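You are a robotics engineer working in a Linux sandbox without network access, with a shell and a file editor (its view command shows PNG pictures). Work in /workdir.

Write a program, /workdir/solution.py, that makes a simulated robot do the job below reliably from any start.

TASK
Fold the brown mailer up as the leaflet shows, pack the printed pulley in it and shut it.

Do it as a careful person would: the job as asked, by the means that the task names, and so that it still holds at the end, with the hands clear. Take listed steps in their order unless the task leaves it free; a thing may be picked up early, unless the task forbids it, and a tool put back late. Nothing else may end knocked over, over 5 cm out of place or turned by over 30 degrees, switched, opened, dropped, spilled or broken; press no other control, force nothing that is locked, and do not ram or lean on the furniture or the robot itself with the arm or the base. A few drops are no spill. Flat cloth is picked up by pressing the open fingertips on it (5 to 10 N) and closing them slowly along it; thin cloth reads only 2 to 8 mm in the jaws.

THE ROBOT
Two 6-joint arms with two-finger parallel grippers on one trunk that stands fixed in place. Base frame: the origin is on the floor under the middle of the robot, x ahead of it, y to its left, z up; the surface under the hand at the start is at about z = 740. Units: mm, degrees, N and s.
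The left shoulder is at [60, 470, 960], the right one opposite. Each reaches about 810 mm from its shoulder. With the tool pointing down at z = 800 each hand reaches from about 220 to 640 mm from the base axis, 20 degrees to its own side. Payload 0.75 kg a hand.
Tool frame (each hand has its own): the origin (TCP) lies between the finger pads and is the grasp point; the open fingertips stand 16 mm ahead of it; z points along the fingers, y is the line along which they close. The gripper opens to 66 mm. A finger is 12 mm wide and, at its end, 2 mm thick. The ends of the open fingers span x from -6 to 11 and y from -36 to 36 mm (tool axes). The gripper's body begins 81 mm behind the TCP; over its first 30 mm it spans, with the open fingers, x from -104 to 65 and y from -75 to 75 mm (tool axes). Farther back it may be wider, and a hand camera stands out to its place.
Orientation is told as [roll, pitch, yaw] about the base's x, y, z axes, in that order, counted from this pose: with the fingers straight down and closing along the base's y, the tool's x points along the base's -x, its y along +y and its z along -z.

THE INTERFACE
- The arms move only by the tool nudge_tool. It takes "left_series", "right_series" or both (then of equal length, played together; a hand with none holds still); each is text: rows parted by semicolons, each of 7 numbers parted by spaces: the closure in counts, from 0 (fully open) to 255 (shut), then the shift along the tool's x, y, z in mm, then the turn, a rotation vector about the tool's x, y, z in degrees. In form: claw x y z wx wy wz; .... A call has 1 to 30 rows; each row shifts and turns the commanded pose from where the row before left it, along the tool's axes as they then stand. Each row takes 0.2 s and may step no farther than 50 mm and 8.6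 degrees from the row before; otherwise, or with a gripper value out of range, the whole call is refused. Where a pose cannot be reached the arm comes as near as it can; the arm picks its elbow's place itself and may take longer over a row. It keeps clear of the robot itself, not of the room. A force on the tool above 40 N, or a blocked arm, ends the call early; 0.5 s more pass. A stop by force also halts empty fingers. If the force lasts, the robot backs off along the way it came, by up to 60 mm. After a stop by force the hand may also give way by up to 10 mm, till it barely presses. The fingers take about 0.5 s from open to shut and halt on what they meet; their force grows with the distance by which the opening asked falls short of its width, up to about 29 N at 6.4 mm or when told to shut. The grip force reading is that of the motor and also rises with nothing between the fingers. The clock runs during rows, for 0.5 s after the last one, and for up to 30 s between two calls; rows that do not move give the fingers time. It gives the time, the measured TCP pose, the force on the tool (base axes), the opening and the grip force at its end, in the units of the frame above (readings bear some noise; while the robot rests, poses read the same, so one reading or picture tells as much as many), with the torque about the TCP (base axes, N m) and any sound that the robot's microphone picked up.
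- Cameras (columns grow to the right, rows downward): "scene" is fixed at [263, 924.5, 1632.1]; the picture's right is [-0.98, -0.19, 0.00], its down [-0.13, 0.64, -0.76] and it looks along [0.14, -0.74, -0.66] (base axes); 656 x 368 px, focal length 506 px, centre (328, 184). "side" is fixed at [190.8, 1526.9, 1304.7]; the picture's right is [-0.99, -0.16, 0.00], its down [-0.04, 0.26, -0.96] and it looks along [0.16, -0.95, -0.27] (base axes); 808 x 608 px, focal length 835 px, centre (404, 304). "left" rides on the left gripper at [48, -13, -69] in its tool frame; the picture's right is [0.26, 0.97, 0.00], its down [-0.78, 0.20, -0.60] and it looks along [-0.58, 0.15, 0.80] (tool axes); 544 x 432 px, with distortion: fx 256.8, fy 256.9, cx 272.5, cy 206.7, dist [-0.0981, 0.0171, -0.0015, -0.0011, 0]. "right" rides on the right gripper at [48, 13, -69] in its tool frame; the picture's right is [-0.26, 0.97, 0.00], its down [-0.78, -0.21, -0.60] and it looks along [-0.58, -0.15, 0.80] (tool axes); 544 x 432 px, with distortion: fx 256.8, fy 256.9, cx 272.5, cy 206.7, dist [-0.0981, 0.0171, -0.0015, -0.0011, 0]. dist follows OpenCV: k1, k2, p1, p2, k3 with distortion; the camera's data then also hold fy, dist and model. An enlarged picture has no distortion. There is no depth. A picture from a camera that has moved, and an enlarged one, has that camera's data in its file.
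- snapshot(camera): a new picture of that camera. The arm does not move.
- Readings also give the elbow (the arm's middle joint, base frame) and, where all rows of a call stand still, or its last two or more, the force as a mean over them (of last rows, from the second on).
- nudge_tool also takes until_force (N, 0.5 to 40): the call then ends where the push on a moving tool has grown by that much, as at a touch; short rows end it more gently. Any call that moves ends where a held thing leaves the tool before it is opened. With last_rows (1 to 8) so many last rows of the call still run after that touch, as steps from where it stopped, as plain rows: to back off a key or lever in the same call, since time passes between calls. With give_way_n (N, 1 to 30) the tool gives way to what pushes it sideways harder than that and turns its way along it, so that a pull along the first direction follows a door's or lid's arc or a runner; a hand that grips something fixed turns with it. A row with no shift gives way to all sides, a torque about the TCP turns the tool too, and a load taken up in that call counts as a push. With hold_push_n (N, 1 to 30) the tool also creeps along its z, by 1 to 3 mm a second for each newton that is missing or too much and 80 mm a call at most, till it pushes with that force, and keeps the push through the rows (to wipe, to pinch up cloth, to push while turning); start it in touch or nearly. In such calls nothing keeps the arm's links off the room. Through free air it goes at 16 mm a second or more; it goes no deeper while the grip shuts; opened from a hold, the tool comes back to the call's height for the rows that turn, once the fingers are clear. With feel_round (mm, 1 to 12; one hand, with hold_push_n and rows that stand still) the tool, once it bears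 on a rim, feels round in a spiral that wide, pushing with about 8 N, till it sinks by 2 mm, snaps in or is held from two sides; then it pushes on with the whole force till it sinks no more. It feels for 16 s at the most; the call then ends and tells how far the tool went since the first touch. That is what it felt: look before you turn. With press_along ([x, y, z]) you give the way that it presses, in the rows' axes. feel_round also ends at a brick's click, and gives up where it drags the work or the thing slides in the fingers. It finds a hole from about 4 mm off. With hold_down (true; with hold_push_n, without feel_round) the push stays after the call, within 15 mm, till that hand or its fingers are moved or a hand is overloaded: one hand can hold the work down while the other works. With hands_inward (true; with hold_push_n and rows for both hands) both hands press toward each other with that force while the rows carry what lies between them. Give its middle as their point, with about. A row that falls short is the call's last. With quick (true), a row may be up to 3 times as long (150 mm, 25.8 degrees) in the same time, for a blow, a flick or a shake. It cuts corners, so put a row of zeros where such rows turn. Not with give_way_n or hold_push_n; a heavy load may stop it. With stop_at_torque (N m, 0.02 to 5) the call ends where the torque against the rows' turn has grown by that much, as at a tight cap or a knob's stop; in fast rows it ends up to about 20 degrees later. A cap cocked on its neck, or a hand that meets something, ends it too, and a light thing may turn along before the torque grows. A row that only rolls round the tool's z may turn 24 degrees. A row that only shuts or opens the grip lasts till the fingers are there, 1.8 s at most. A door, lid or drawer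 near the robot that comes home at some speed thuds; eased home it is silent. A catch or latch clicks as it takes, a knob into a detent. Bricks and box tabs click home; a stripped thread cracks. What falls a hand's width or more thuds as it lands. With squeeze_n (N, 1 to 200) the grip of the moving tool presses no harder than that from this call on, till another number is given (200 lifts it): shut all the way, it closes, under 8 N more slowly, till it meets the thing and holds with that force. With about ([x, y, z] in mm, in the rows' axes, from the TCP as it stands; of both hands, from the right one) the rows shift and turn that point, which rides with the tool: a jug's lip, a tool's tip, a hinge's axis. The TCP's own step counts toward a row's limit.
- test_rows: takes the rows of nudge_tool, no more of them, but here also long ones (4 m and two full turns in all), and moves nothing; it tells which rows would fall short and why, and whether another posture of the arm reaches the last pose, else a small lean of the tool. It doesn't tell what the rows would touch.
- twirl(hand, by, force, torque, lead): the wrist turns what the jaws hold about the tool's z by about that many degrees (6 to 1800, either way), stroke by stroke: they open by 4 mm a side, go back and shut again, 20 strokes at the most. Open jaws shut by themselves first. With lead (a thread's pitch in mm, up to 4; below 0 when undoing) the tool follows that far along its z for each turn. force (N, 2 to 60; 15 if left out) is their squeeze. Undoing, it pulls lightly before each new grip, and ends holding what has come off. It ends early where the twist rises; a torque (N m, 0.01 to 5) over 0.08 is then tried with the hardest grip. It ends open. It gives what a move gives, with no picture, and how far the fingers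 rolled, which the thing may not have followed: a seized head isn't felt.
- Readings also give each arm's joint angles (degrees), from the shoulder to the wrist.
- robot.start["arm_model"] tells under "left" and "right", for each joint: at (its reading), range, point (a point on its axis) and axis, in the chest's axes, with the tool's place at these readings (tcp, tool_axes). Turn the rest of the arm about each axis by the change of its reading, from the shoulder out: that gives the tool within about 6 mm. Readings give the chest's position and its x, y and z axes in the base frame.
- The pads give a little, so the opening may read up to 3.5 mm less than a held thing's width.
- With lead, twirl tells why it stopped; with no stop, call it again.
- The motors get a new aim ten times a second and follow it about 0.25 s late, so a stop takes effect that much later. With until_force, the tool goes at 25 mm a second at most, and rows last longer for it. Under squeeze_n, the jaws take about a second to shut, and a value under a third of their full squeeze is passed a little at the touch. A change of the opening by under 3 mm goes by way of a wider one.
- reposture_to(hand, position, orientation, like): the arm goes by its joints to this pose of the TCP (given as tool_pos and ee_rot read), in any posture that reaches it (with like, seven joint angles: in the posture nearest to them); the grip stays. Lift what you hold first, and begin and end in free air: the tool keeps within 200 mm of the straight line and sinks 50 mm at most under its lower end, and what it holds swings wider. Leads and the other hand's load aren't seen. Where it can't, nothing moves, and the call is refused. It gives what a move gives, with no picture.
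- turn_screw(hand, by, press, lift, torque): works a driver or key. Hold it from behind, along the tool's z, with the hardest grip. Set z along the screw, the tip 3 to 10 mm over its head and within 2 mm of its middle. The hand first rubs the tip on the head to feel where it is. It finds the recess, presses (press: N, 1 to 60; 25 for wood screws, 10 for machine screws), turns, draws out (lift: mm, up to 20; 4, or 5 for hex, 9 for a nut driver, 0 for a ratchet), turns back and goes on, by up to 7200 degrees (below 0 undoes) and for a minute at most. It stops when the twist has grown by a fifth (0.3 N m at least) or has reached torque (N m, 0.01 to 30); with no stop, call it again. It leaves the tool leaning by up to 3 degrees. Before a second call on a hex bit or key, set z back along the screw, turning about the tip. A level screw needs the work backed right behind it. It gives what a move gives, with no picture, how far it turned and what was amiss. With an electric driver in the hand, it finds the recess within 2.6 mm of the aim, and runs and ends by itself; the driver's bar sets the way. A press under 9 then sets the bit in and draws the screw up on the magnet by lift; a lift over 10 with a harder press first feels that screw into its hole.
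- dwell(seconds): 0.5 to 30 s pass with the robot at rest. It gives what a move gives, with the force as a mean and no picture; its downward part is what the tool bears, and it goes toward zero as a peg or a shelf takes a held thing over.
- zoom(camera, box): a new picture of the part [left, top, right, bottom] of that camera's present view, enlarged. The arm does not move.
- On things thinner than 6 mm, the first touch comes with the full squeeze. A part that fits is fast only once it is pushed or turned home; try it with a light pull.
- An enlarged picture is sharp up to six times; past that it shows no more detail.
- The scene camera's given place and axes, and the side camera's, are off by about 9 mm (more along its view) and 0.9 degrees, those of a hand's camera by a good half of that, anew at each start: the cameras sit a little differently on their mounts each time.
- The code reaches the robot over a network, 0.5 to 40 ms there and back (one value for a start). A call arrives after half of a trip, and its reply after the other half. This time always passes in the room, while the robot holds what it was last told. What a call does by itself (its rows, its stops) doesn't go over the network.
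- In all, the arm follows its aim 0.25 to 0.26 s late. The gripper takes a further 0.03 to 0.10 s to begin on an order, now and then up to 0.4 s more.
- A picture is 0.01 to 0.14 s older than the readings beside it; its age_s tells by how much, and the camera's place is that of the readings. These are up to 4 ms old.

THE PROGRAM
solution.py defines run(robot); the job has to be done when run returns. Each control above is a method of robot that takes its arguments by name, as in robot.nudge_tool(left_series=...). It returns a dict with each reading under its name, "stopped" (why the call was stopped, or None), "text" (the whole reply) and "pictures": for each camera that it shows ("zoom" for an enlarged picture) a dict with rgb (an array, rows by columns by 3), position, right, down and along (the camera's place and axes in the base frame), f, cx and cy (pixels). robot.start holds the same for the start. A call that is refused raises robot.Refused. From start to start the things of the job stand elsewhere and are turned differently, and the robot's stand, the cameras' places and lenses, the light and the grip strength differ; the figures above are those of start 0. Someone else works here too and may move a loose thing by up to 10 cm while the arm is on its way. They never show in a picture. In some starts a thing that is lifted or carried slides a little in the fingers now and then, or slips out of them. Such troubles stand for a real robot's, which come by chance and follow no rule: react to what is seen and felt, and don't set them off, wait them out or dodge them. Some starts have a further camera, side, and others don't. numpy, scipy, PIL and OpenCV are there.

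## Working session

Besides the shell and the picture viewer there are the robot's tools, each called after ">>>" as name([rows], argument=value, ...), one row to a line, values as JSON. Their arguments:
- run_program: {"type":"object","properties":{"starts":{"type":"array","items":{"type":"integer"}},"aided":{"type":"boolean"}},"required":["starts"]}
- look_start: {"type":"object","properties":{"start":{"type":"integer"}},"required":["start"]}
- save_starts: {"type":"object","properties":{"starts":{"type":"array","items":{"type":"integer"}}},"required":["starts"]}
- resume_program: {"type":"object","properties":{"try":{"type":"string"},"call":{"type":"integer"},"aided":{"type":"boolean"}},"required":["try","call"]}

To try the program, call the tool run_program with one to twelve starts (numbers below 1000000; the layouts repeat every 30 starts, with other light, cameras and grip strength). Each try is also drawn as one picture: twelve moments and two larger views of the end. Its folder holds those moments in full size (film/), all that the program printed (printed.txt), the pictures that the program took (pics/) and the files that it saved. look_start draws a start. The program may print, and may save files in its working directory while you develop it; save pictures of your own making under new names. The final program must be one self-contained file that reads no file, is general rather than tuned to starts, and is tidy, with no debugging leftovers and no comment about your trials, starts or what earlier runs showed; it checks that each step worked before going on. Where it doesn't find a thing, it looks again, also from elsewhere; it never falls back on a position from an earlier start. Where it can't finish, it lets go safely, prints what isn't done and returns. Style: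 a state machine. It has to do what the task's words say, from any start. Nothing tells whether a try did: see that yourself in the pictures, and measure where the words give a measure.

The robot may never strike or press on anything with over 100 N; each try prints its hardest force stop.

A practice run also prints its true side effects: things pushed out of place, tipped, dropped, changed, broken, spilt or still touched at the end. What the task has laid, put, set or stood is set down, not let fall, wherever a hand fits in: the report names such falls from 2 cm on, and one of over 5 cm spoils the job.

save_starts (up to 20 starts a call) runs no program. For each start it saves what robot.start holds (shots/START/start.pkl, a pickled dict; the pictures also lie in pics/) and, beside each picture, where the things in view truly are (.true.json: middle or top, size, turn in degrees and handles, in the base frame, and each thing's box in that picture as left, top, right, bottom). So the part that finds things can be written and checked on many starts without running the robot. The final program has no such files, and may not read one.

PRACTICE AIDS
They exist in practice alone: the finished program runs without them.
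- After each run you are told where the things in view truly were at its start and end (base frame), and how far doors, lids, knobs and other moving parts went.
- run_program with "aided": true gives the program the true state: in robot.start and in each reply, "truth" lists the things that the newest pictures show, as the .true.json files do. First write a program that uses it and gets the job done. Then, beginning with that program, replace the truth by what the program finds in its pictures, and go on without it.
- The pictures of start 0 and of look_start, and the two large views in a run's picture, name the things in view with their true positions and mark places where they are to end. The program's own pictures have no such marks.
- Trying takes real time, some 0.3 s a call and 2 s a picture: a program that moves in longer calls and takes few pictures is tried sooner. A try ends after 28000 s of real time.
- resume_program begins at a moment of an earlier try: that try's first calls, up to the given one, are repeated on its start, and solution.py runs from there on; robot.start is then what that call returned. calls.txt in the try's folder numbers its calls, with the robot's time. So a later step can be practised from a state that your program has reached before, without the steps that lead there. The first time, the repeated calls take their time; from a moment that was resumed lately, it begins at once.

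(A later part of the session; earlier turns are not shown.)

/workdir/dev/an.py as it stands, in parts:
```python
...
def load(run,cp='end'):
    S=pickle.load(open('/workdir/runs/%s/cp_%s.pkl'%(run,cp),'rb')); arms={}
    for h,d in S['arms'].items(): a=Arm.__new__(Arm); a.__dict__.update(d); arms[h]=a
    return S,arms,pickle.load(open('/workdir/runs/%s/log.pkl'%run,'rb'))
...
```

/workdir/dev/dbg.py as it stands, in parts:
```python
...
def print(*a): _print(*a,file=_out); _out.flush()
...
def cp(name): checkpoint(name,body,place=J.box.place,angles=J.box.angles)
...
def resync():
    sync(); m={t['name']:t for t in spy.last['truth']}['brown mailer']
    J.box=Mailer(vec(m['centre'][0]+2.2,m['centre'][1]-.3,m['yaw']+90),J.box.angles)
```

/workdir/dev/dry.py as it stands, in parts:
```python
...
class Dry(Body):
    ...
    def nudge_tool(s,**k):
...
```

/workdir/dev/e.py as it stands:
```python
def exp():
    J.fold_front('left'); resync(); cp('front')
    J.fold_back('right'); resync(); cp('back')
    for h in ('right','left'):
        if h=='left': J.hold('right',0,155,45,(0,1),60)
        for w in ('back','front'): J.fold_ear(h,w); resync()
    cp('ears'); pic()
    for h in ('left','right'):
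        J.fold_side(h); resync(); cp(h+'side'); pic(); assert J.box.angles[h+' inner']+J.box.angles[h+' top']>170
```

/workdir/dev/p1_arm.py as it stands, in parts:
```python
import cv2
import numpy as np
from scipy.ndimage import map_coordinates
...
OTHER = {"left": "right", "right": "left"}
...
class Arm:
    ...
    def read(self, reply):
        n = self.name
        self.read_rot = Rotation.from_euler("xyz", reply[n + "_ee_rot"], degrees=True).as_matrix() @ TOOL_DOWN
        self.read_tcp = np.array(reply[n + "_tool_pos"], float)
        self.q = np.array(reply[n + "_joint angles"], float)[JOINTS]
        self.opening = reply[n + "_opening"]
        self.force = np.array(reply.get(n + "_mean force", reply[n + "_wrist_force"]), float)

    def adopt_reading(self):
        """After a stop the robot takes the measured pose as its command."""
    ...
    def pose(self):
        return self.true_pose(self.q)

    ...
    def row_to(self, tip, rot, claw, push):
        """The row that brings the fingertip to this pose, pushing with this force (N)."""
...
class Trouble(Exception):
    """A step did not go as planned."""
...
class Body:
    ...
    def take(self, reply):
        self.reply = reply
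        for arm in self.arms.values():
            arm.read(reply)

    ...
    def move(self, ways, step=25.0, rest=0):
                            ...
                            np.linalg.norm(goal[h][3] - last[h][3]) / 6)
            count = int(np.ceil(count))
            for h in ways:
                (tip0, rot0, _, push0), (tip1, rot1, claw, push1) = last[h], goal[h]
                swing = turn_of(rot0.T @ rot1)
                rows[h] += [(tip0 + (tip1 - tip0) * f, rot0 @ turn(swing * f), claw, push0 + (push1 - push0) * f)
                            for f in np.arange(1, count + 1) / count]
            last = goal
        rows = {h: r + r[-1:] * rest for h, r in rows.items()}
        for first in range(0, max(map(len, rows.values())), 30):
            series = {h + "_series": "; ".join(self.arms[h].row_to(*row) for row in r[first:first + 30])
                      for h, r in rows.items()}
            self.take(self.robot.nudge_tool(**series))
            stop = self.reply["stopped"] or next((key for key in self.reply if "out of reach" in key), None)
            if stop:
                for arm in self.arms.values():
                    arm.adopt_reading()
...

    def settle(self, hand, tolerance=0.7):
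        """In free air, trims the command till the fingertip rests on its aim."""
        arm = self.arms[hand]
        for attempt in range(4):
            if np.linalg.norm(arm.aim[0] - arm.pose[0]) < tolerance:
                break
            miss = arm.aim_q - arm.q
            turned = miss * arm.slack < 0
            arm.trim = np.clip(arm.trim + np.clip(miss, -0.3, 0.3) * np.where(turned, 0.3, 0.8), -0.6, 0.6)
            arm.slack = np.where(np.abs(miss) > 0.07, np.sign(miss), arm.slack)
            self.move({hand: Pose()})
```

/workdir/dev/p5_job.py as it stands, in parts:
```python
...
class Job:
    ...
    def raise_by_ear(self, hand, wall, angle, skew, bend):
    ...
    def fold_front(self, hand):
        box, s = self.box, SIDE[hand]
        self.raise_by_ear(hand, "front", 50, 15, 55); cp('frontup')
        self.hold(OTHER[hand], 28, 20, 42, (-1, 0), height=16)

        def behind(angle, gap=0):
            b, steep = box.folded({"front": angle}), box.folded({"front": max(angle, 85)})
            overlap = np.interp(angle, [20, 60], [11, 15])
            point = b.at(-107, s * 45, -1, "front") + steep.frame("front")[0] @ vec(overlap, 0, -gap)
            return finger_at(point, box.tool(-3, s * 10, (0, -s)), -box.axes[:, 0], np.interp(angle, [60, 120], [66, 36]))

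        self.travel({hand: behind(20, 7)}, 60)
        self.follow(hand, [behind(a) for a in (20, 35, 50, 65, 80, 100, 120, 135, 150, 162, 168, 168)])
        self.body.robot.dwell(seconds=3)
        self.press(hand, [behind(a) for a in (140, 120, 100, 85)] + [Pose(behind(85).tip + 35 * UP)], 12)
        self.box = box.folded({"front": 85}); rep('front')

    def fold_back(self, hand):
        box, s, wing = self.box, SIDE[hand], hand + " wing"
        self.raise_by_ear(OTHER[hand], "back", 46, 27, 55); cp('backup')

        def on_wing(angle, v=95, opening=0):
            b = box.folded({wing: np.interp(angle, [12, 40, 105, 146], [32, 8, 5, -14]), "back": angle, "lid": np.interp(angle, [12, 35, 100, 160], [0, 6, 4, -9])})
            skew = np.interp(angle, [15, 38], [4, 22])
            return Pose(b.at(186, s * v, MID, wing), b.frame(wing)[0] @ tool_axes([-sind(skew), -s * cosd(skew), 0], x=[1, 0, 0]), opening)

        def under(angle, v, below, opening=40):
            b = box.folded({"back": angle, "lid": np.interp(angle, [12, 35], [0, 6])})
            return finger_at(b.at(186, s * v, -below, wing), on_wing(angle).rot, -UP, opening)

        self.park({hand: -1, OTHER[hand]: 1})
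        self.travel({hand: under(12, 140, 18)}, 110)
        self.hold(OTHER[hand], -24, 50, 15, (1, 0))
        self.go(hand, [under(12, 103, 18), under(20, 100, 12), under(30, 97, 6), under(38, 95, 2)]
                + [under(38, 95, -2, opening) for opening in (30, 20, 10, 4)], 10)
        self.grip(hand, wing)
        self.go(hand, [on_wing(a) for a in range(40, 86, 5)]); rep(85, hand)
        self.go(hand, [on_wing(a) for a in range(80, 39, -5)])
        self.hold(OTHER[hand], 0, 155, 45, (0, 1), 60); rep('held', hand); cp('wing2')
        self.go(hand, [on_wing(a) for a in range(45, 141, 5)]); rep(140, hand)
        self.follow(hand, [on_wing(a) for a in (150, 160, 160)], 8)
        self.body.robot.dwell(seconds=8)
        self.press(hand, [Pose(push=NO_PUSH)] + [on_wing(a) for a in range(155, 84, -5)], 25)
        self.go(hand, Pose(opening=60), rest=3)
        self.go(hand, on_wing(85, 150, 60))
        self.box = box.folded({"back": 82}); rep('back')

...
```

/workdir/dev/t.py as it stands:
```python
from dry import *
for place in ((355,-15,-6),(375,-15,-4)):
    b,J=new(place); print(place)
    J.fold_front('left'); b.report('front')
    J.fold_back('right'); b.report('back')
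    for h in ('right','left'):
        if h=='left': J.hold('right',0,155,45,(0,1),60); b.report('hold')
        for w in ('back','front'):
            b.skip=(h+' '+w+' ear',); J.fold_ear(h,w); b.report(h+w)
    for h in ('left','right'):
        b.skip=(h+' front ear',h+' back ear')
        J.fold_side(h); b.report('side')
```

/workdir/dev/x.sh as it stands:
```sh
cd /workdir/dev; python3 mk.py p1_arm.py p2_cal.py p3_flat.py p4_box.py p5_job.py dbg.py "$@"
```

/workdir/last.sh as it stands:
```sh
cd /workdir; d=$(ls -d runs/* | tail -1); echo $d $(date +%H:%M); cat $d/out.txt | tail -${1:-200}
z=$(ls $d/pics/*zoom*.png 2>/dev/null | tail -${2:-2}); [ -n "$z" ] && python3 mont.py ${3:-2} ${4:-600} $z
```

```bash
cd /workdir && cat dev/p2_cal.py dev/p3_flat.py dev/dry.py dev/mk.py dev/an.py mont.py
```

```text
# ---------------------------------------------------------------- cameras

class View:
    """A picture with its lens; pos and rot are the camera's place and axes."""

    def __init__(self, picture):
        self.rgb = picture["rgb"]
        self.height, self.width = self.rgb.shape[:2]
        self.focal = vec(picture["f"], picture.get("fy", picture["f"]))
        self.centre = vec(picture["cx"], picture["cy"]) - 0.5
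        self.dist = np.array(picture.get("dist", np.zeros(5)), float)
        self.pos = np.array(picture["position"], float)
        self.rot = nearest_rotation(np.column_stack([picture[k] for k in ("right", "down", "along")]))
        self.smooth = cv2.GaussianBlur(self.rgb.astype(np.float32), (0, 0), 0.7)
        self.hand = self.q = self.opening = None

    def project(self, points, pose=None):
        pos, rot = pose or (self.pos, self.rot)
        d = (points - pos) @ rot
        depth = np.maximum(d[..., 2], 1e-3)
        x, y = d[..., 0] / depth, d[..., 1] / depth
        k1, k2, p1, p2, k3 = self.dist
        r2 = np.minimum(x * x + y * y, 4)
        gain = 1 + r2 * (k1 + r2 * (k2 + r2 * k3))
        xs, ys = np.clip(x, -2, 2), np.clip(y, -2, 2)
        bent = np.stack([x * gain + 2 * p1 * xs * ys + p2 * (r2 + 2 * xs * xs),
                         y * gain + p1 * (r2 + 2 * ys * ys) + 2 * p2 * xs * ys], -1)
        return self.centre + self.focal * bent

    def inside(self, px, margin=4):
        return ((px[..., 0] > margin) & (px[..., 0] < self.width - 1 - margin)
                & (px[..., 1] > margin) & (px[..., 1] < self.height - 1 - margin))

    def edge_normals(self, points, tangents, pose=None):
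        px = self.project(points, pose)
        along = self.project(points + 0.3 * tangents, pose) - px
        normals = np.column_stack([along[:, 1], -along[:, 0]])
        return px, normals / (np.linalg.norm(normals, axis=1, keepdims=True) + 1e-9)


def sample(image, px, order=1):
    return map_coordinates(image, [px[..., 1], px[..., 0]], order=order, mode="nearest")


def find_steps(image, px, normals, reach, low, high):
    """Along each normal, where the picture (clipped to low..high) rises most, and by how much."""
    s = np.arange(-reach - 1, reach + 1.01, 0.5)
    profile = sample(image, px[:, None] + normals[:, None] * s[:, None])
    clipped = np.clip(profile, low, high)
    rise, slope, s = clipped[:, 4:] - clipped[:, :-4], profile[:, 4:] - profile[:, :-4], s[2:-2]
    best = ((rise + 0.1 * slope) * (1 - 0.4 * np.abs(s) / reach)).argmax(1)
    rows = np.arange(len(px))
    weight = np.maximum(slope - 0.5 * slope[rows, best][:, None], 0) * (np.abs(s - s[best][:, None]) < 2.6)
    offset = (weight * s).sum(1) / (weight.sum(1) + 1e-9)
    return px + normals * offset[:, None], rise[rows, best]


# Edges of one finger that a hand camera sees against the background: ends (tool frame), samples.
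FINGER_EDGES = (((8.9, 2.0, 15.5), (19.0, 24.0, -34.5), 14),
                ((-0.9, 0.0, 15.5), (8.9, 0.0, 15.5), 5),
                ((-19.0, 5.06, -34.5), (-0.9, 0.0, 15.5), 14))


def finger_edge_points(opening):
    points, tangents = [], []
    for side in (-1, 1):
        for a, b, count in FINGER_EDGES:
            a, b = np.array(a), np.array(b)
            p = a + (b - a) * ((np.arange(count) + 1.2) / (count + 1.4))[:, None]
            points.append((p + vec(0, opening / 2 - 0.08, 0)) * vec(1, side, 1))
            tangents.append(np.tile(unit(b - a) * vec(side, 1, side), (count, 1)))
    return np.vstack(points), np.vstack(tangents)


def fit_mount(nominal, views):
    """A hand camera's true place in the tool frame, from where it sees its own fingers."""
    x = np.zeros(6)

    def mount(x):
        return nominal[0] + x[:3], nominal[1] @ turn(x[3:])

    for reach in (45, 30, 20, 12, 6, 4, 3):
        seen = []
        for view in views:
            points, tangents = finger_edge_points(view.opening)
            px, normals = view.edge_normals(points, tangents, mount(x))
            hits, rise = find_steps(view.smooth.max(2), px, normals, reach, 55, 110)
            ok = (rise > 15) & view.inside(px)
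            seen.append((view, points[ok], hits[ok], normals[ok]))

        def misfit(x):
            return np.concatenate([((v.project(p, mount(x)) - h) * n).sum(1) for v, p, h, n in seen]
                                  + [x * vec(0.07, 0.07, 0.07, 0.6, 0.6, 0.6) * reach / 3])

        fit = least_squares(misfit, x, loss="cauchy", f_scale=reach / 6)
        x = fit.x
    return mount(x), int((np.abs(fit.fun[:-6]) < 0.5).sum()) / len(views)


CARD = 2.8
HALF=[(-97,0),(-98,4.5),(-101,8.3),(-107,10.3),(-107,85),(-105,85),(-103.5,112),(-90.5,136),(-62,136),(-58.3,132),(-56.5,87),(-55.5,88),(-55.5,141.3),(-51,141.3),(-50.5,148),(-48.5,200),(48.5,200),(50.5,148),(51,141.3),(55.5,141.3),(55.5,88),(56.5,87),(58.3,132),(62,136),(90.5,136),(103.5,112),(105,85),(107,85),(107,77.3),(110,77.3),(114.8,91),(123,101),(134,110),(155,121.5),(191,121.5),(205,77.3),(212,77.3),(212,72.5),(238,72.3),(247,70),(254,64.5),(258,58),(259,50),(259,0)]
OUTLINE=np.array(HALF+[(u,-v) for u,v in HALF[-2:0:-1]],float)
def outline_samples():
    P=[];T=[]
    slots=[np.array([(u0,v0),(u0+22.5,v0),(u0+22.5,v0+5.2),(u0,v0+5.2)]) for u0 in(-40,17.5) for v0 in (78.8,-84)]
    for poly in [OUTLINE]:
      for a,b in zip(poly,np.roll(poly,-1,0)):
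        l=np.linalg.norm(b-a); d=(b-a)/l
        if l<4: continue
        for t in np.linspace(2,l-2,max(1,int(l/4))):
            p=a+d*t
            if 53<abs(p[0])<60 and 80<abs(p[1])<134: continue
            if abs(p[1])>198 and 15<abs(p[0])<42: continue
            P.append([*p,CARD]);T.append([*d,0])
    return np.array(P),np.array(T)
EP,ET=outline_samples()
def place_of(b): return vec(b[0],b[1],TABLE_Z),turn([0,0,b[2]])
def match_outline(view,place,ranges=(40,25,15,8,4,3)):
    pb,Rb=place_of(place); pos,R=Rb.T@(view.pos-pb),Rb.T@view.rot
    B=view.smooth[...,2]-view.smooth[...,0]
    dark=cv2.dilate(cv2.morphologyEx((view.smooth.max(2)<75).astype(np.uint8),cv2.MORPH_OPEN,np.ones((7,7))),np.ones((9,9)))
    for rg in ranges:
        px,n=view.edge_normals(EP,ET,(pos,R)); hit,rise=find_steps(np.minimum(B,0),px,n,rg,-255,0)
        ok=view.inside(px)&(rise>12)&(sample(dark,hit,0)==0)&(((EP-pos)@R)[:,2]>20)
        def res(x): return ((view.project(EP[ok],(pos+x[:3],turn(x[3:])@R))-hit[ok])*n[ok]).sum(1)
        o=least_squares(lambda x:np.r_[res(x),x[:3]*.02*rg,x[3:]*.04*rg],np.zeros(6),loss='cauchy',f_scale=rg/6)
        r=res(o.x); pos=pos+o.x[:3]; R=turn(o.x[3:])@R
    g=np.abs(r)<1
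    return EP[ok][g],hit[ok][g],n[ok][g]
def fit_errors(arms,matches,place):
    n=len(ERROR_SPREAD)
    def res(x):
        pb,Rb=place_of(x[-3:]); r=[x[:n]/ERROR_SPREAD*1.5,x[n:2*n]/ERROR_SPREAD*1.5]
        for v,(P,hit,nn) in matches:
            a=arms[v.hand]; tip,R=a.true_pose(v.q,x[:n] if v.hand=='left' else x[n:2*n])
            r.append(((v.project(P@Rb.T+pb,(tip+R@(a.mount[0]-TIP),R@a.mount[1]))-hit)*nn).sum(1)*.3)
        return np.concatenate(r)
    s=least_squares(res,np.r_[arms['left'].errors,arms['right'].errors,place],loss='soft_l1',x_scale=np.r_[ERROR_SPREAD,ERROR_SPREAD,1,1,1],max_nfev=12)
    arms['left'].errors,arms['right'].errors=s.x[:n],s.x[n:2*n]
    return s.x[-3:],np.sqrt(np.mean(s.fun[2*n:]**2))/.3
def snap(body,cam):
    v=View(body.robot.snapshot(camera=cam)['pictures'][cam])
    if cam in HANDS:
        a=body.arms[cam]; v.hand,v.q,v.opening=cam,a.q.copy(),a.opening
        if a.mount is not None:
            tip,R=a.pose; v.pos,v.rot=tip+R@(a.mount[0]-TIP),R@a.mount[1]
    return v
def calibrate(body,place):
    for h in HANDS: body.reposture(h,[330,SIDE[h]*230,980])
    M=[]
    for k,(u,v,z,lean,fwd,yaw) in enumerate([(0,110,180,15,0,0),(60,100,110,35,15,50),(-20,110,70,10,-10,90),(0,70,60,45,0,70),(60,100,50,25,15,0),(-10,120,60,15,10,-50)]):
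        pb,Rb=place_of(place)
        body.move({h:Pose(pb+vec(u,SIDE[h]*v,z),turn([-SIDE[h]*lean,0,0])@turn([0,-fwd,0])@turn([0,0,-SIDE[h]*yaw])@TOOL_DOWN,66) for h in HANDS},rest=1)
        for h in HANDS:
            a=body.arms[h]; v_=snap(body,h)
            if a.mount is None:
                a.mount,q=fit_mount((a.read_rot.T@(v_.pos-a.read_tcp),a.read_rot.T@v_.rot),[v_]); print('mount',a.mount[0],q)
                tip,R=a.pose; v_.pos,v_.rot=tip+R@(a.mount[0]-TIP),R@a.mount[1]
            M.append((v_,match_outline(v_,place))); print(h,len(M[-1][1][0]),'track',a.pose[0]-a.aim[0],a.q-a.aim_q)
        place,rms=fit_errors(body.arms,M,place); print(place,rms)
        for a in body.arms.values(): a.aim=a.true_pose(a.aim_q)
    for a in body.arms.values(): print(a.errors)
    return place
import pickle,sys,inspect
from scipy.spatial import cKDTree
for f in ('p1_arm','p2_cal','p4_box','p5_job'): exec(compile(open('/workdir/dev/%s.py'%f).read(),f,'exec'))
np.set_printoptions(suppress=True,linewidth=200,precision=0)
START=pickle.load(open('/workdir/shots/1/start.pkl','rb'))
def rep(*a): pass
def cp(*a): pass
def pic(*a,**k): pass
def sync(): pass
def boxpts(x,y,s,d=10):
    g=[np.linspace(a,b,max(2,int((b-a)/d)+1)) for a,b in (x,y,s)]; P=np.stack(np.meshgrid(*g,indexing='ij'),-1); m=np.ones(P.shape[:3],bool); m[1:-1,1:-1,1:-1]=False
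    P=P[m]; P[:,2]=15.5-P[:,2]; return P
PARTS={'rail':boxpts((-30,20),(-75,75),(97,125)),'cam':boxpts((20,65),(-22,22),(82,105)),'body':boxpts((-28,28),(-32,32),(97,225)),'mount':boxpts((-104,-20),(-25,25),(105,170))}
def fingers(o):
    P=[]
    for s in list(range(0,30,3))+list(range(30,98,8)):
        f=min(s/70,1)
        for x in np.linspace(-1-25*f,9+14*f,3 if s<20 else 5):
            for y in (7*f,2+29*f):
                for k in(-1,1): P.append((x,k*(o/2+y),15.5-s))
    return np.array(P)
def handpts(a):
    tip,R=a.pose; o=66*(1-a.claw/255); F=fingers(o); d={'tip':F[F[:,2]>5],'finger':F[F[:,2]<=5],**PARTS}
    d={k:(P-TIP)@R.T+tip for k,P in d.items()}
    pts=a.chain(a.q)[2]; ax=unit(pts[4]-pts[2]); e1=unit(cross(ax,UP)); e2=cross(ax,e1)
    d['arm']=np.array([pts[4]-ax*t+28*(e1*cosd(w)+e2*sind(w)) for t in range(-20,200,20) for w in range(0,360,45)])
    return np.vstack(list(d.values())),np.concatenate([[k]*len(P) for k,P in d.items()])
def panel_dist(box,name,P):
    R,t=box.frame(name); L=(P-t)@R; poly=np.array(PANELS[name][3],float); A=poly; B=np.roll(poly,-1,0); D=B-A
    w=L[:,None,:2]-A; f=np.clip((w*D).sum(2)/(D*D).sum(1),0,1); d=np.linalg.norm(w-f[...,None]*D,axis=2).min(1)
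    ins=(((A[:,1]>L[:,1:2])!=(B[:,1]>L[:,1:2]))&(w[...,0]<w[...,1]*D[:,0]/np.where(D[:,1]==0,1,D[:,1]))).sum(1)%2==1
    return np.hypot(np.where(ins,0,d),np.maximum(abs(L[:,2]-MID)-MID,0))
class Dry(Body):
    def __init__(s):
        s.start=START; super().__init__(s); s.queue={h:[] for h in HANDS}; s.worst={}; s.rows=0; s.calls=0; s.job=None; s.skip=()
        for h,a in s.arms.items():
            def wrap(a=a,f=a.row_to):
                def g(tip,rot,claw,push):
                    r=f(tip,rot,claw,push); s.queue[a.name].append((a.aim_q.copy(),tip,claw)); return r
                return g
            a.row_to=wrap()
    def take(s,r): s.reply=r
    def dwell(s,**k): return {'stopped':None}
    def note(s,key,val,info):
        if key not in s.worst or val<s.worst[key][0]: s.worst[key]=(val,info)
    def nudge_tool(s,**k):
        fr=[f for f in inspect.stack(0) if f.filename=='p5_job' and f.function not in('go',)]; where='%s:%d'%(fr[0].function,fr[0].lineno) if fr else '-'
        if fr and fr[0].function=='travel' and len(fr)>1: where='tr@%s:%d'%(fr[1].function,fr[1].lineno)
        s.calls+=1
        for i in range(max(map(len,s.queue.values()))):
            s.rows+=1
            for h,Q in s.queue.items():
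                if i<len(Q):
                    a=s.arms[h]; q,tip,a.claw=Q[i]; s.note('speed',-abs(q-a.q).max(),(h[0],where)); a.q=q; a.opening=max(2.2,66*(1-a.claw/255))
                    s.note('miss',-np.linalg.norm(a.pose[0]-tip),(h[0],where)); s.note('q5',abs(q[4]),(h[0],where))
                    m=np.minimum(q-a.limits[:,0],a.limits[:,1]-q); s.note('limit',m.min(),(h[0],int(m.argmin())+1,where))
            H={h:handpts(a) for h,a in s.arms.items()}
            d,j=cKDTree(H['left'][0]).query(H['right'][0]); i0=d.argmin(); s.note('hands',d[i0],(H['left'][1][j[i0]],H['right'][1][i0],where))
            for h,(P,N) in H.items():
                far=(N!='tip')&(N!='finger'); z=np.where(far,P[:,2]-740,99); s.note('table',z.min(),(h[0],N[z.argmin()],where))
                d=np.hypot(np.maximum(P[:,0]-180,0),np.maximum(abs(P[:,2]-803)-30,0)); s.note('stand',d.min(),(h[0],N[d.argmin()],where))
                d=np.where(abs(P[:,1])<260,(625+(P[:,2]-740)*.5-P[:,0])*.9,999); s.note('leaflet',d.min(),(h[0],N[d.argmin()],where))
                for n in PANELS:
                    if n in s.skip or abs(s.job.box.frame(n)[0][2,2])>.999 and s.job.box.frame(n)[1][2]<741: continue
                    d=panel_dist(s.job.box,n,P); s.note(h[0].upper()+'>'+n,d.min(),(N[d.argmin()],where))
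        s.queue={h:[] for h in HANDS}
        return {'stopped':None}
    def report(s,title):
        lim=dict(speed=-22,miss=-1,q5=14,limit=6,hands=25,table=12,stand=24,leaflet=10)
        print('==',title,'rows',s.rows,'|','; '.join('%s %.0f %s'%(k,v,' '.join(map(str,i))) for k,(v,i) in s.worst.items() if v<lim.get(k,5))); s.worst={}; s.rows=0
def new(place,**ang):
    b=Dry(); J=Job(b,Mailer(place).folded({k.replace('_',' '):v for k,v in ang.items()})); b.job=J
    J.travel({h:Pose(J.box.at(0,s*170,120),J.box.tool(0,s*20,(-1,0)),66) for h,s in SIDE.items()},230); b.worst={}; b.rows=0
    return b,J
import sys,base64,pickle
o=''
for f in sys.argv[1:]:
    if f.endswith('.pkl'):
        b=open(f,'rb').read(); o+='\nSTATE=%r\n'%base64.b64encode(b); print('resume at call',pickle.loads(b)['n'])
    else: o+=open('/workdir/dev/'+f).read()
open('/workdir/solution.py','w').write(o); compile(o,'s','exec')
import sys,pickle
exec(open('/workdir/dev/p1_arm.py').read())
np.set_printoptions(suppress=True,linewidth=200,precision=2)
def load(run,cp='end'):
    S=pickle.load(open('/workdir/runs/%s/cp_%s.pkl'%(run,cp),'rb')); arms={}
    for h,d in S['arms'].items(): a=Arm.__new__(Arm); a.__dict__.update(d); arms[h]=a
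    return S,arms,pickle.load(open('/workdir/runs/%s/log.pkl'%run,'rb'))
def torques(a,r):
    a.read(r); at,rot,pts,ax=a.chain(a.q); tcp=at-rot@TIP
    F=np.array(r[a.name+'_wrist_force']); T=np.array(r[a.name+'_torque'])
    return -(cross(ax,tcp-pts)@F/1000+ax@T), cross(ax,at-pts)/1000
import sys,glob
from PIL import Image,ImageDraw
def mont(files,out,cols=4,w=480,crop=None):
    ims=[Image.open(f).convert('RGB') for f in files]
    if crop: ims=[i.crop(crop) for i in ims]
    h=max(int(i.height*w/i.width) for i in ims)
    W=Image.new('RGB',(w*cols,h*((len(ims)+cols-1)//cols)))
    for k,(i,f) in enumerate(zip(ims,files)):
        i=i.resize((w,int(i.height*w/i.width)),Image.LANCZOS); ImageDraw.Draw(i).text((3,3),f.split('/')[-1],fill=(255,255,0)); W.paste(i,(w*(k%cols),h*(k//cols)))
    W.save(out)
if __name__=='__main__':
    mont(sys.argv[3:],'/workdir/pics/m.png',int(sys.argv[1]),int(sys.argv[2]))
```

```bash
cd /workdir && sh last.sh 60 2 && ls runs/029_start1 runs/029_start1/film && tail -15 runs/029_start1/calls.txt | cut -c1-250
```

```text
runs/029_start1 17:10
table -0.28948005593440485 #32 L [-75 109 12] lag [-1.2 1.4 -0.7] box 374,-4,-3 t0 
edge [-0.6 -0.3 -0.0] #33 L [-77 105 13] lag [0.6 -0.7 -0.3] 
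18 #35 L [-89 87 28] lag [12 17 -5] 
released #36 L [-75 117 36] lag [-0.7 -0.3 -0.2] box 374,-3,-3 t0 
table -0.6251779254906751 #43 L [-76 111 12] lag [-0.3 -1.3 -0.4] 
edge [-2.2 0.9 -1.2] #44 L [-78 106 12] lag [2.2 -1.9 0.6] box 375,-3,-3 t0 
44 #51 L [-80 91 47] lag [1.5 1.3 -1.1] box 374,-3,-3 t0 lfe=44
released #52 L [-76 106 55] lag [-0.2 -1.6 1.0] lfe=18
grip 2 #55 L [-75 100 21] lag [-0.7 -1.0 1.1] lfe=54
raised #56 L [-53 101 29] lag [1.0 -1.4 2.1] F=49
flat #60 L [-57 123 52] lag [-0.9 -0.8 0.8] F=15 lfe=10
CHECKPOINT frontup 60
f[0.6 -0.9 -1.1] #64 L [-73 45 7] lag [2.4 -0.4 0.9] box 374,-2,-3 t0 
f[1.3 -1.0 0.4] #65 L [-70 46 15] lag [5 -0.6 4] box 375,-2,-3 t0 F=25
f[2.4 -0.1 1.8] #66 L [-65 45 23] lag [10 0.1 5] F=34
f[4 -0.7 0.6] #67 L [-56 44 32] lag [10 1.1 3] box 376,-3,-3 t0 F=47
f[3 -0.6 -2.6] #68 L [-29 45 42] lag [-7 -0.5 -2.1] box 378,-2,-4 t0 F=82
f[2.8 -0.1 -4] #69 L [-25 45 42] lag [-1.7 -0.2 -1.2] F=94
f[3 -0.5 -7] #70 L [-21 44 38] lag [1.9 0.7 -1.7] F=108
y", line 551, in press
    self.body.move(ways, step)
    ~~~~~~~~~~~~~~^^^^^^^^^^^^
  File "solution.py", line 273, in move
    raise Trouble(stop)
<run_path>.Trouble: stopped in row 2 (right hand): the force on the tool passed its limit at 40 N (the readings are from after the stop); the commanded pose is now the measured one

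fail #71 L [-15 44 30] lag [0.0 0.0 0.0] R [35 -22 4] lag [0.0 0.0 0.0] box 378,-2,-5 t0 F=122 lfe=2
CHECKPOINT end 73
runs/029_start1:
calls.txt
cp_end.pkl
cp_frontup.pkl
film
film.png
log.pkl
out.txt
pics
printed.txt
solution.py

runs/029_start1/film:
00_34s.png
01_40s.png
02_46s.png
03_51s.png
04_57s.png
05_63s.png
06_69s.png
07_75s.png
08_82s.png
09_90s.png
10_96s.png
11_98s.png
59 78.3 s nudge_tool
60 81.7 s nudge_tool
61 83.6 s nudge_tool
62 85.3 s nudge_tool
63 89.9 s nudge_tool
64 90.7 s nudge_tool
65 91.6 s nudge_tool
66 92.5 s nudge_tool
67 93.7 s nudge_tool
68 94.6 s nudge_tool
69 95.5 s nudge_tool
70 96.4 s nudge_tool
71 97.6 s nudge_tool
72 97.6 s zoom
73 97.6 s zoom
```

View /workdir/pics/leaflet.png

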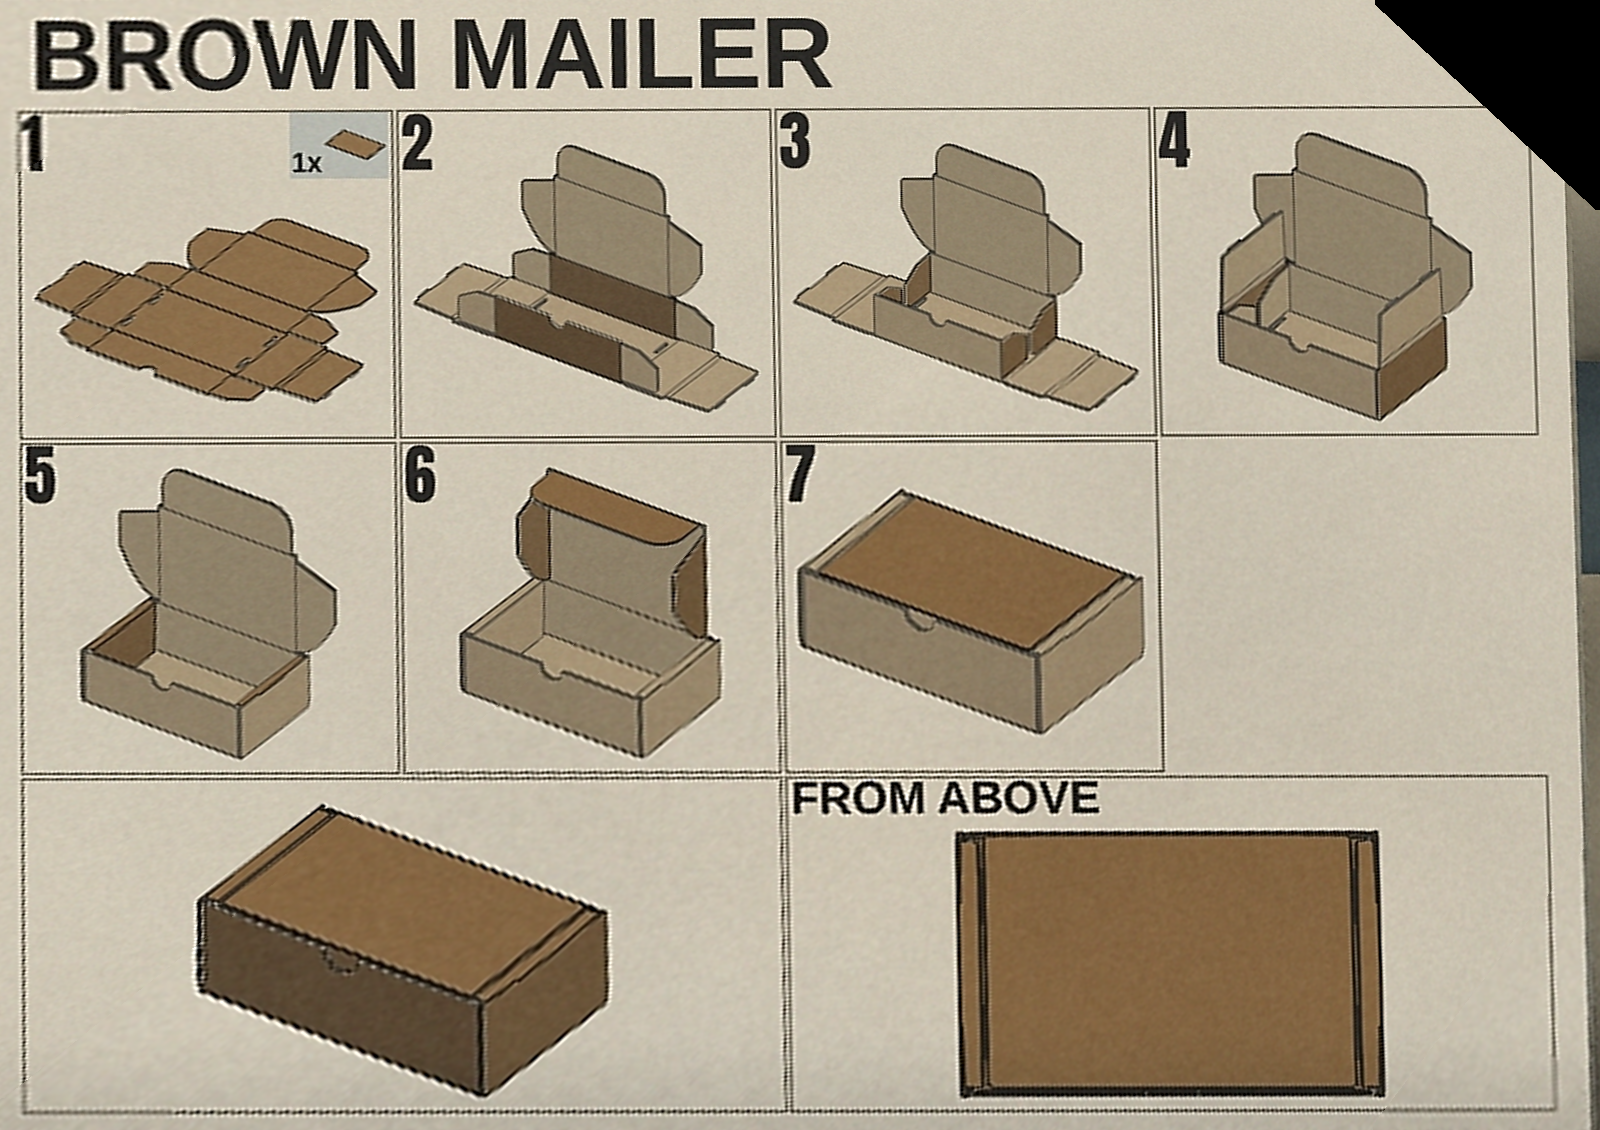

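View /workdir/pics/m.png

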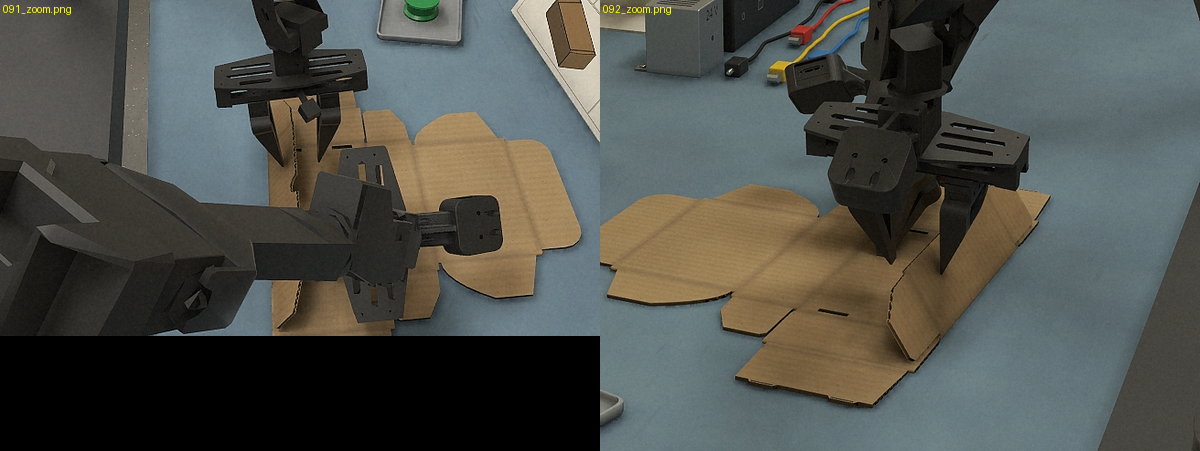

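```bash
cd /workdir/dev && cat > t3.py <<'E'
from an import *
S,arms,log=load('029_start1')
for n,name,k,r in log:
    if n>=60 and name=='nudge_tool':
        print(n,'L',r['left_wrist_force'],r['left_opening'],'R',r['right_wrist_force'],r['right_torque'],r['right_tool_pos'],r['right_ee_rot'])
print(log[-3][3]['text'][:1500])
E
python3 t3.py; cat ../runs/029_start1/printed.txt | tail
```

```text
60 L [-0.1, 0.4, -3.0] 0.0 R [-1.1, -2.6, 16.3] [0.11, 0.06, 0.0] [352.0, -17.4, 762.4] [41.7, 2.3, -3.8]
61 L [0.5, -0.9, -1.2] 0.0 R [-3.3, -3.7, 2.7] [0.02, 0.0, -0.07] [412.6, -36.2, 775.8] [44.4, 3.7, -4.6]
62 L [0.6, -0.8, -1.5] 0.0 R [-3.5, -4.0, 16.6] [0.14, 0.17, 0.09] [414.5, -36.1, 761.8] [44.1, 2.4, -4.2]
63 L [-0.1, -0.7, 1.4] 65.8 R [-2.2, -2.3, 16.8] [0.18, 0.16, 0.09] [414.5, -36.0, 761.9] [44.0, 2.3, -4.2]
64 L [-4.1, 5.0, 1.5] 65.8 R [-2.0, -4.0, 17.7] [0.1, 0.14, 0.16] [414.6, -36.0, 761.8] [44.0, 2.3, -4.3]
65 L [-1.8, 1.0, -3.5] 66.1 R [-0.7, -2.9, 15.6] [0.15, 0.11, 0.08] [414.8, -35.8, 761.9] [43.9, 2.2, -4.4]
66 L [-6.0, 5.6, -2.2] 66.1 R [-1.2, -3.0, 14.3] [0.17, 0.07, 0.14] [414.8, -35.9, 761.9] [43.8, 2.3, -4.4]
67 L [-12.1, 8.3, 2.7] 66.1 R [2.9, -1.6, 14.6] [0.1, 0.03, 0.04] [416.0, -36.5, 761.6] [43.8, 2.1, -4.5]
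68 L [-7.7, 4.1, 0.6] 56.8 R [5.0, -0.1, 12.2] [0.08, -0.05, -0.01] [416.2, -36.4, 761.9] [43.9, 2.3, -4.7]
69 L [-7.9, 5.5, 4.4] 46.8 R [4.9, -0.5, 13.2] [0.06, 0.02, 0.0] [416.2, -36.3, 761.8] [43.9, 2.3, -4.7]
70 L [-9.2, 6.1, 7.3] 37.0 R [3.5, -2.5, 14.1] [0.05, -0.02, -0.08] [416.4, -36.3, 761.9] [43.9, 2.3, -4.7]
71 L [1.9, -4.5, 0.0] 36.4 R [-2.0, -1.4, 2.7] [0.02, 0.01, -0.01] [416.3, -36.1, 761.6] [43.9, 2.2, -4.6]
clock: 97.6
left_tool_pos: [362.4, 47.7, 785.0]
left_ee_rot: [-1.6, 10.2, 91.8]
left_wrist_force: [1.9, -4.5, 0.0]
left_torque: [-0.02, -0.01, -0.03]
left_opening: 36.4
left_finger_force: 1.3
left_joint angles: [52.6, 40.2, 0.0, 84.1, 6.3, 46.6, 140.5]
left_elbow: [205.0, 280.3, 1151.0]
right_tool_pos: [416.3, -36.1, 761.6]
right_ee_rot: [43.9, 2.2, -4.6]
right_wrist_force: [-2.0, -1.4, 2.7]
right_torque: [0.02, 0.01, -0.01]
right_opening: 0.0
right_finger_force: 16.1
right_joint angles: [40.1, 45.6, 0.0, 92.0, 74.8, 32.2, -17.3]
right_elbow: [256.0, -305.1, 1127.2]
left joints allow a turn about the tool's z of: [310.0, -30.0]
right joints allow a turn about the tool's z of: [190.0, -150.0]
chest position: [-0.2, 0.2, 959.9]
chest axes: [[1.0, 0.0, 0.0002], [0.0, 1.0, 0.0], [-0.0002, 0.0, 1.0]]
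stops so far: 1, the hardest at 40 N
stopped in row 2 (right hand): the force on the tool passed its limit at 40 N (the readings are from after the stop); the commanded pose is now the measured one
```

```bash
cd /workdir/dev && python3 - <<'E'
s=open('p1_arm.py').read()
old=s[s.index("        rows = {h: r + r[-1:] * rest for h, r in rows.items()}"):s.index("    def settle(")]
new='''        self.play({h: r + r[-1:] * rest for h, r in rows.items()})

    def play(self, rows):
        """Sends the rows. A jolt on a hand that only bears down is no reason to give up."""
        count = max(map(len, rows.values()))
        bearing = {h: rows.get(h, [(*arm.aim, arm.claw, arm.push)] * count)
                   for h, arm in self.arms.items() if arm.push[2] < -10}
        first = jolts = 0
        while first < count:
            series = {h + "_series": "; ".join(self.arms[h].row_to(*row) for row in r[first:first + 30])
                      for h, r in rows.items()}
            self.take(self.robot.nudge_tool(**series))
            stop = self.reply["stopped"] or next((key for key in self.reply if "out of reach" in key), None)
            if not stop:
                first += 30
                continue
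            for arm in self.arms.values():
                arm.adopt_reading()
            where, jolts = re.search(r"row (\\d+) \\((\\w+) hand", stop), jolts + 1
            print('STOP', stop[:60])
            if not where or where[2] not in bearing or jolts > 2:
                raise Trouble(stop)
            first, rows = min(first + int(where[1]), count) - 1, {**rows, **bearing}
            if any(np.linalg.norm(r[first][0] - self.arms[h].pose[0]) > 30 for h, r in rows.items()):
                raise Trouble(stop)

'''
s=s.replace(old,new).replace("import cv2\n","import re\n\nimport cv2\n",1)
open('p1_arm.py','w').write(s)
s=open('p5_job.py').read()
s=s.replace('''        self.raise_by_ear(hand, "front", 50, 15, 55); cp('frontup')
''','')
s=s.replace('''        self.raise_by_ear(OTHER[hand], "back", 46, 27, 55); cp('backup')
''','')
open('p5_job.py','w').write(s)
s=open('t.py').read()
s=s.replace("J.fold_front('left')","J.raise_by_ear('left','front',50,15,55); J.fold_front('left')").replace("J.fold_back('right')","J.raise_by_ear('left','back',46,27,55); J.fold_back('right')")
open('t.py','w').write(s)
s=open('e.py').read()
s=s.replace("J.fold_back('right')","J.raise_by_ear('left','back',46,27,55); resync(); cp('backup'); J.fold_back('right')")
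open('e.py','w').write(s)
E
python3 t.py | head -10; sh x.sh e.py ../runs/029_start1/cp_frontup.pkl
```

```text
(355, -15, -6)
== front rows 177 | speed -53 l raise_by_ear:126; q5 14 l raise_by_ear:134
== back rows 334 | limit 5 l 2 raise_by_ear:127; table 10 r rail fold_back:169; stand 14 r rail press:36
== rightback rows 53 | R>right wing 4 rail press:36
== rightfront rows 43 | stand 17 r cam tr@fold_ear:190; R>right wing 5 mount press:36
== hold rows 26 | 
== leftback rows 56 | L>left wing 4 rail press:36
== leftfront rows 43 | L>left wing 5 mount press:36
== side rows 170 | 
== side rows 183 | 
resume at call 60
```

>>> resume_program(try="029_start1", call=60, aided=true)

```text
start 1: the program ran to its end; ended at 358 s after 166 calls; force stops 0; side effects: none; picture: runs/030_start1/film.png
truly, at the start (base frame, mm): brown mailer middle [393.0, 18.0, 741.0], turned -96.0 degrees; printed pulley middle [562.0, 301.0, 756.0], turned 72.0 degrees; brown mailer inside top [397.0, 17.0, 743.0], turned -96.0 degrees; brown mailer right front ear middle [304.0, -83.0, 741.0], turned to -0.0 degrees (shut 90.0, open 0.0); brown mailer right outer wall middle [382.0, -97.0, 741.0], turned to -0.0 degrees (shut 90.0, open 0.0); brown mailer right wall top middle [379.0, -127.0, 741.0], turned to 0.0 degrees (shut 90.0, open 0.0); brown mailer right inner wall middle [376.0, -156.0, 741.0], turned to 0.0 degrees (shut 90.0, open 0.0); brown mailer front wall middle [313.0, 25.0, 741.0], turned to 0.0 degrees (shut 90.0, open 0.0); brown mailer right back ear middle [461.0, -98.0, 741.0], turned to 0.0 degrees (shut 90.0, open 0.0); brown mailer back wall middle [473.0, 10.0, 741.0], turned to -0.0 degrees (shut 90.0, open 0.0); brown mailer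 left inner wall middle [410.0, 191.0, 741.0], turned to 0.0 degrees (shut 90.0, open 0.0); brown mailer left wall top middle [407.0, 162.0, 741.0], turned to 0.0 degrees (shut 90.0, open 0.0); brown mailer left front ear middle [325.0, 133.0, 741.0], turned to -0.0 degrees (shut 90.0, open 0.0); brown mailer left outer wall middle [404.0, 132.0, 741.0], turned to -0.0 degrees (shut 90.0, open 0.0); brown mailer right lid wing middle [543.0, -94.0, 741.0], turned to 0.0 degrees (shut 90.0, open 0.0); brown mailer lid middle [552.0, 2.0, 741.0], turned to -0.0 degrees (shut 90.0, open 0.0)
truly, at the end (base frame, mm): brown mailer middle [372.0, -65.0, 742.0], turned -93.0 degrees; printed pulley middle [562.0, 301.0, 756.0], turned 72.0 degrees; brown mailer inside top [376.0, -65.0, 743.0], turned -93.0 degrees; brown mailer left inner wall middle [379.0, 79.0, 794.0], turned to 45.0 degrees (shut 90.0, open 0.0); brown mailer left wall top middle [379.0, 74.0, 766.0], turned to 14.7 degrees (shut 90.0, open 0.0); brown mailer left outer wall middle [377.0, 48.0, 753.0], turned to 24.5 degrees (shut 90.0, open 0.0); brown mailer right back ear middle [406.0, -154.0, 772.0], turned to 82.3 degrees (shut 90.0, open 0.0); brown mailer front wall middle [317.0, -62.0, 768.0], turned to 87.2 degrees (shut 90.0, open 0.0); brown mailer right front ear middle [297.0, -164.0, 766.0], turned to -41.4 degrees (shut 90.0, open 0.0); brown mailer left front ear middle [306.0, 41.0, 766.0], turned to -41.6 degrees (shut 90.0, open 0.0); brown mailer left back ear middle [414.0, 21.0, 772.0], turned to 84.7 degrees (shut 90.0, open 0.0); brown mailer left lid wing middle [454.0, 28.0, 845.0], turned to 0.0 degrees (shut 90.0, open 0.0); brown mailer right lid wing middle [445.0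, -164.0, 846.0], turned to 0.5 degrees (shut 90.0, open 0.0); brown mailer right outer wall middle [367.0, -180.0, 742.0], turned to 0.0 degrees (shut 90.0, open 0.0); brown mailer lid middle [449.0, -68.0, 844.0], turned to 4.0 degrees (shut 90.0, open 0.0); brown mailer back wall middle [433.0, -68.0, 767.0], turned to 75.6 degrees (shut 90.0, open 0.0)
truly, parts that move: brown mailer right front ear turns from 90 (shut) to 0 (open) degrees: -0 at the start, -77 to -0 on the way, -41.4 at the end; brown mailer right outer wall turns from 90 (shut) to 0 (open) degrees: -0 at the start, -0.1 to 1.2 on the way, 0 at the end; brown mailer right wall top turns from 90 (shut) to 0 (open) degrees: 0 at the start, -0.9 to 0.1 on the way, -0.9 at the end; brown mailer right inner wall turns from 90 (shut) to 0 (open) degrees: 0 at the start, 0 to 1.1 on the way, 0.9 at the end; brown mailer front wall turns from 90 (shut) to 0 (open) degrees: 0 at the start, 0 to 160.5 on the way, 87.2 at the end; brown mailer right back ear turns from 90 (shut) to 0 (open) degrees: 0 at the start, -16.1 to 143.8 on the way, 82.3 at the end; brown mailer back wall turns from 90 (shut) to 0 (open) degrees: -0 at the start, -0 to 85.9 on the way, 75.6 at the end; brown mailer left inner wall turns from 90 (shut) to 0 (open) degrees: 0 at the start, 0 to 105.8 on the way, 45 at the end
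```

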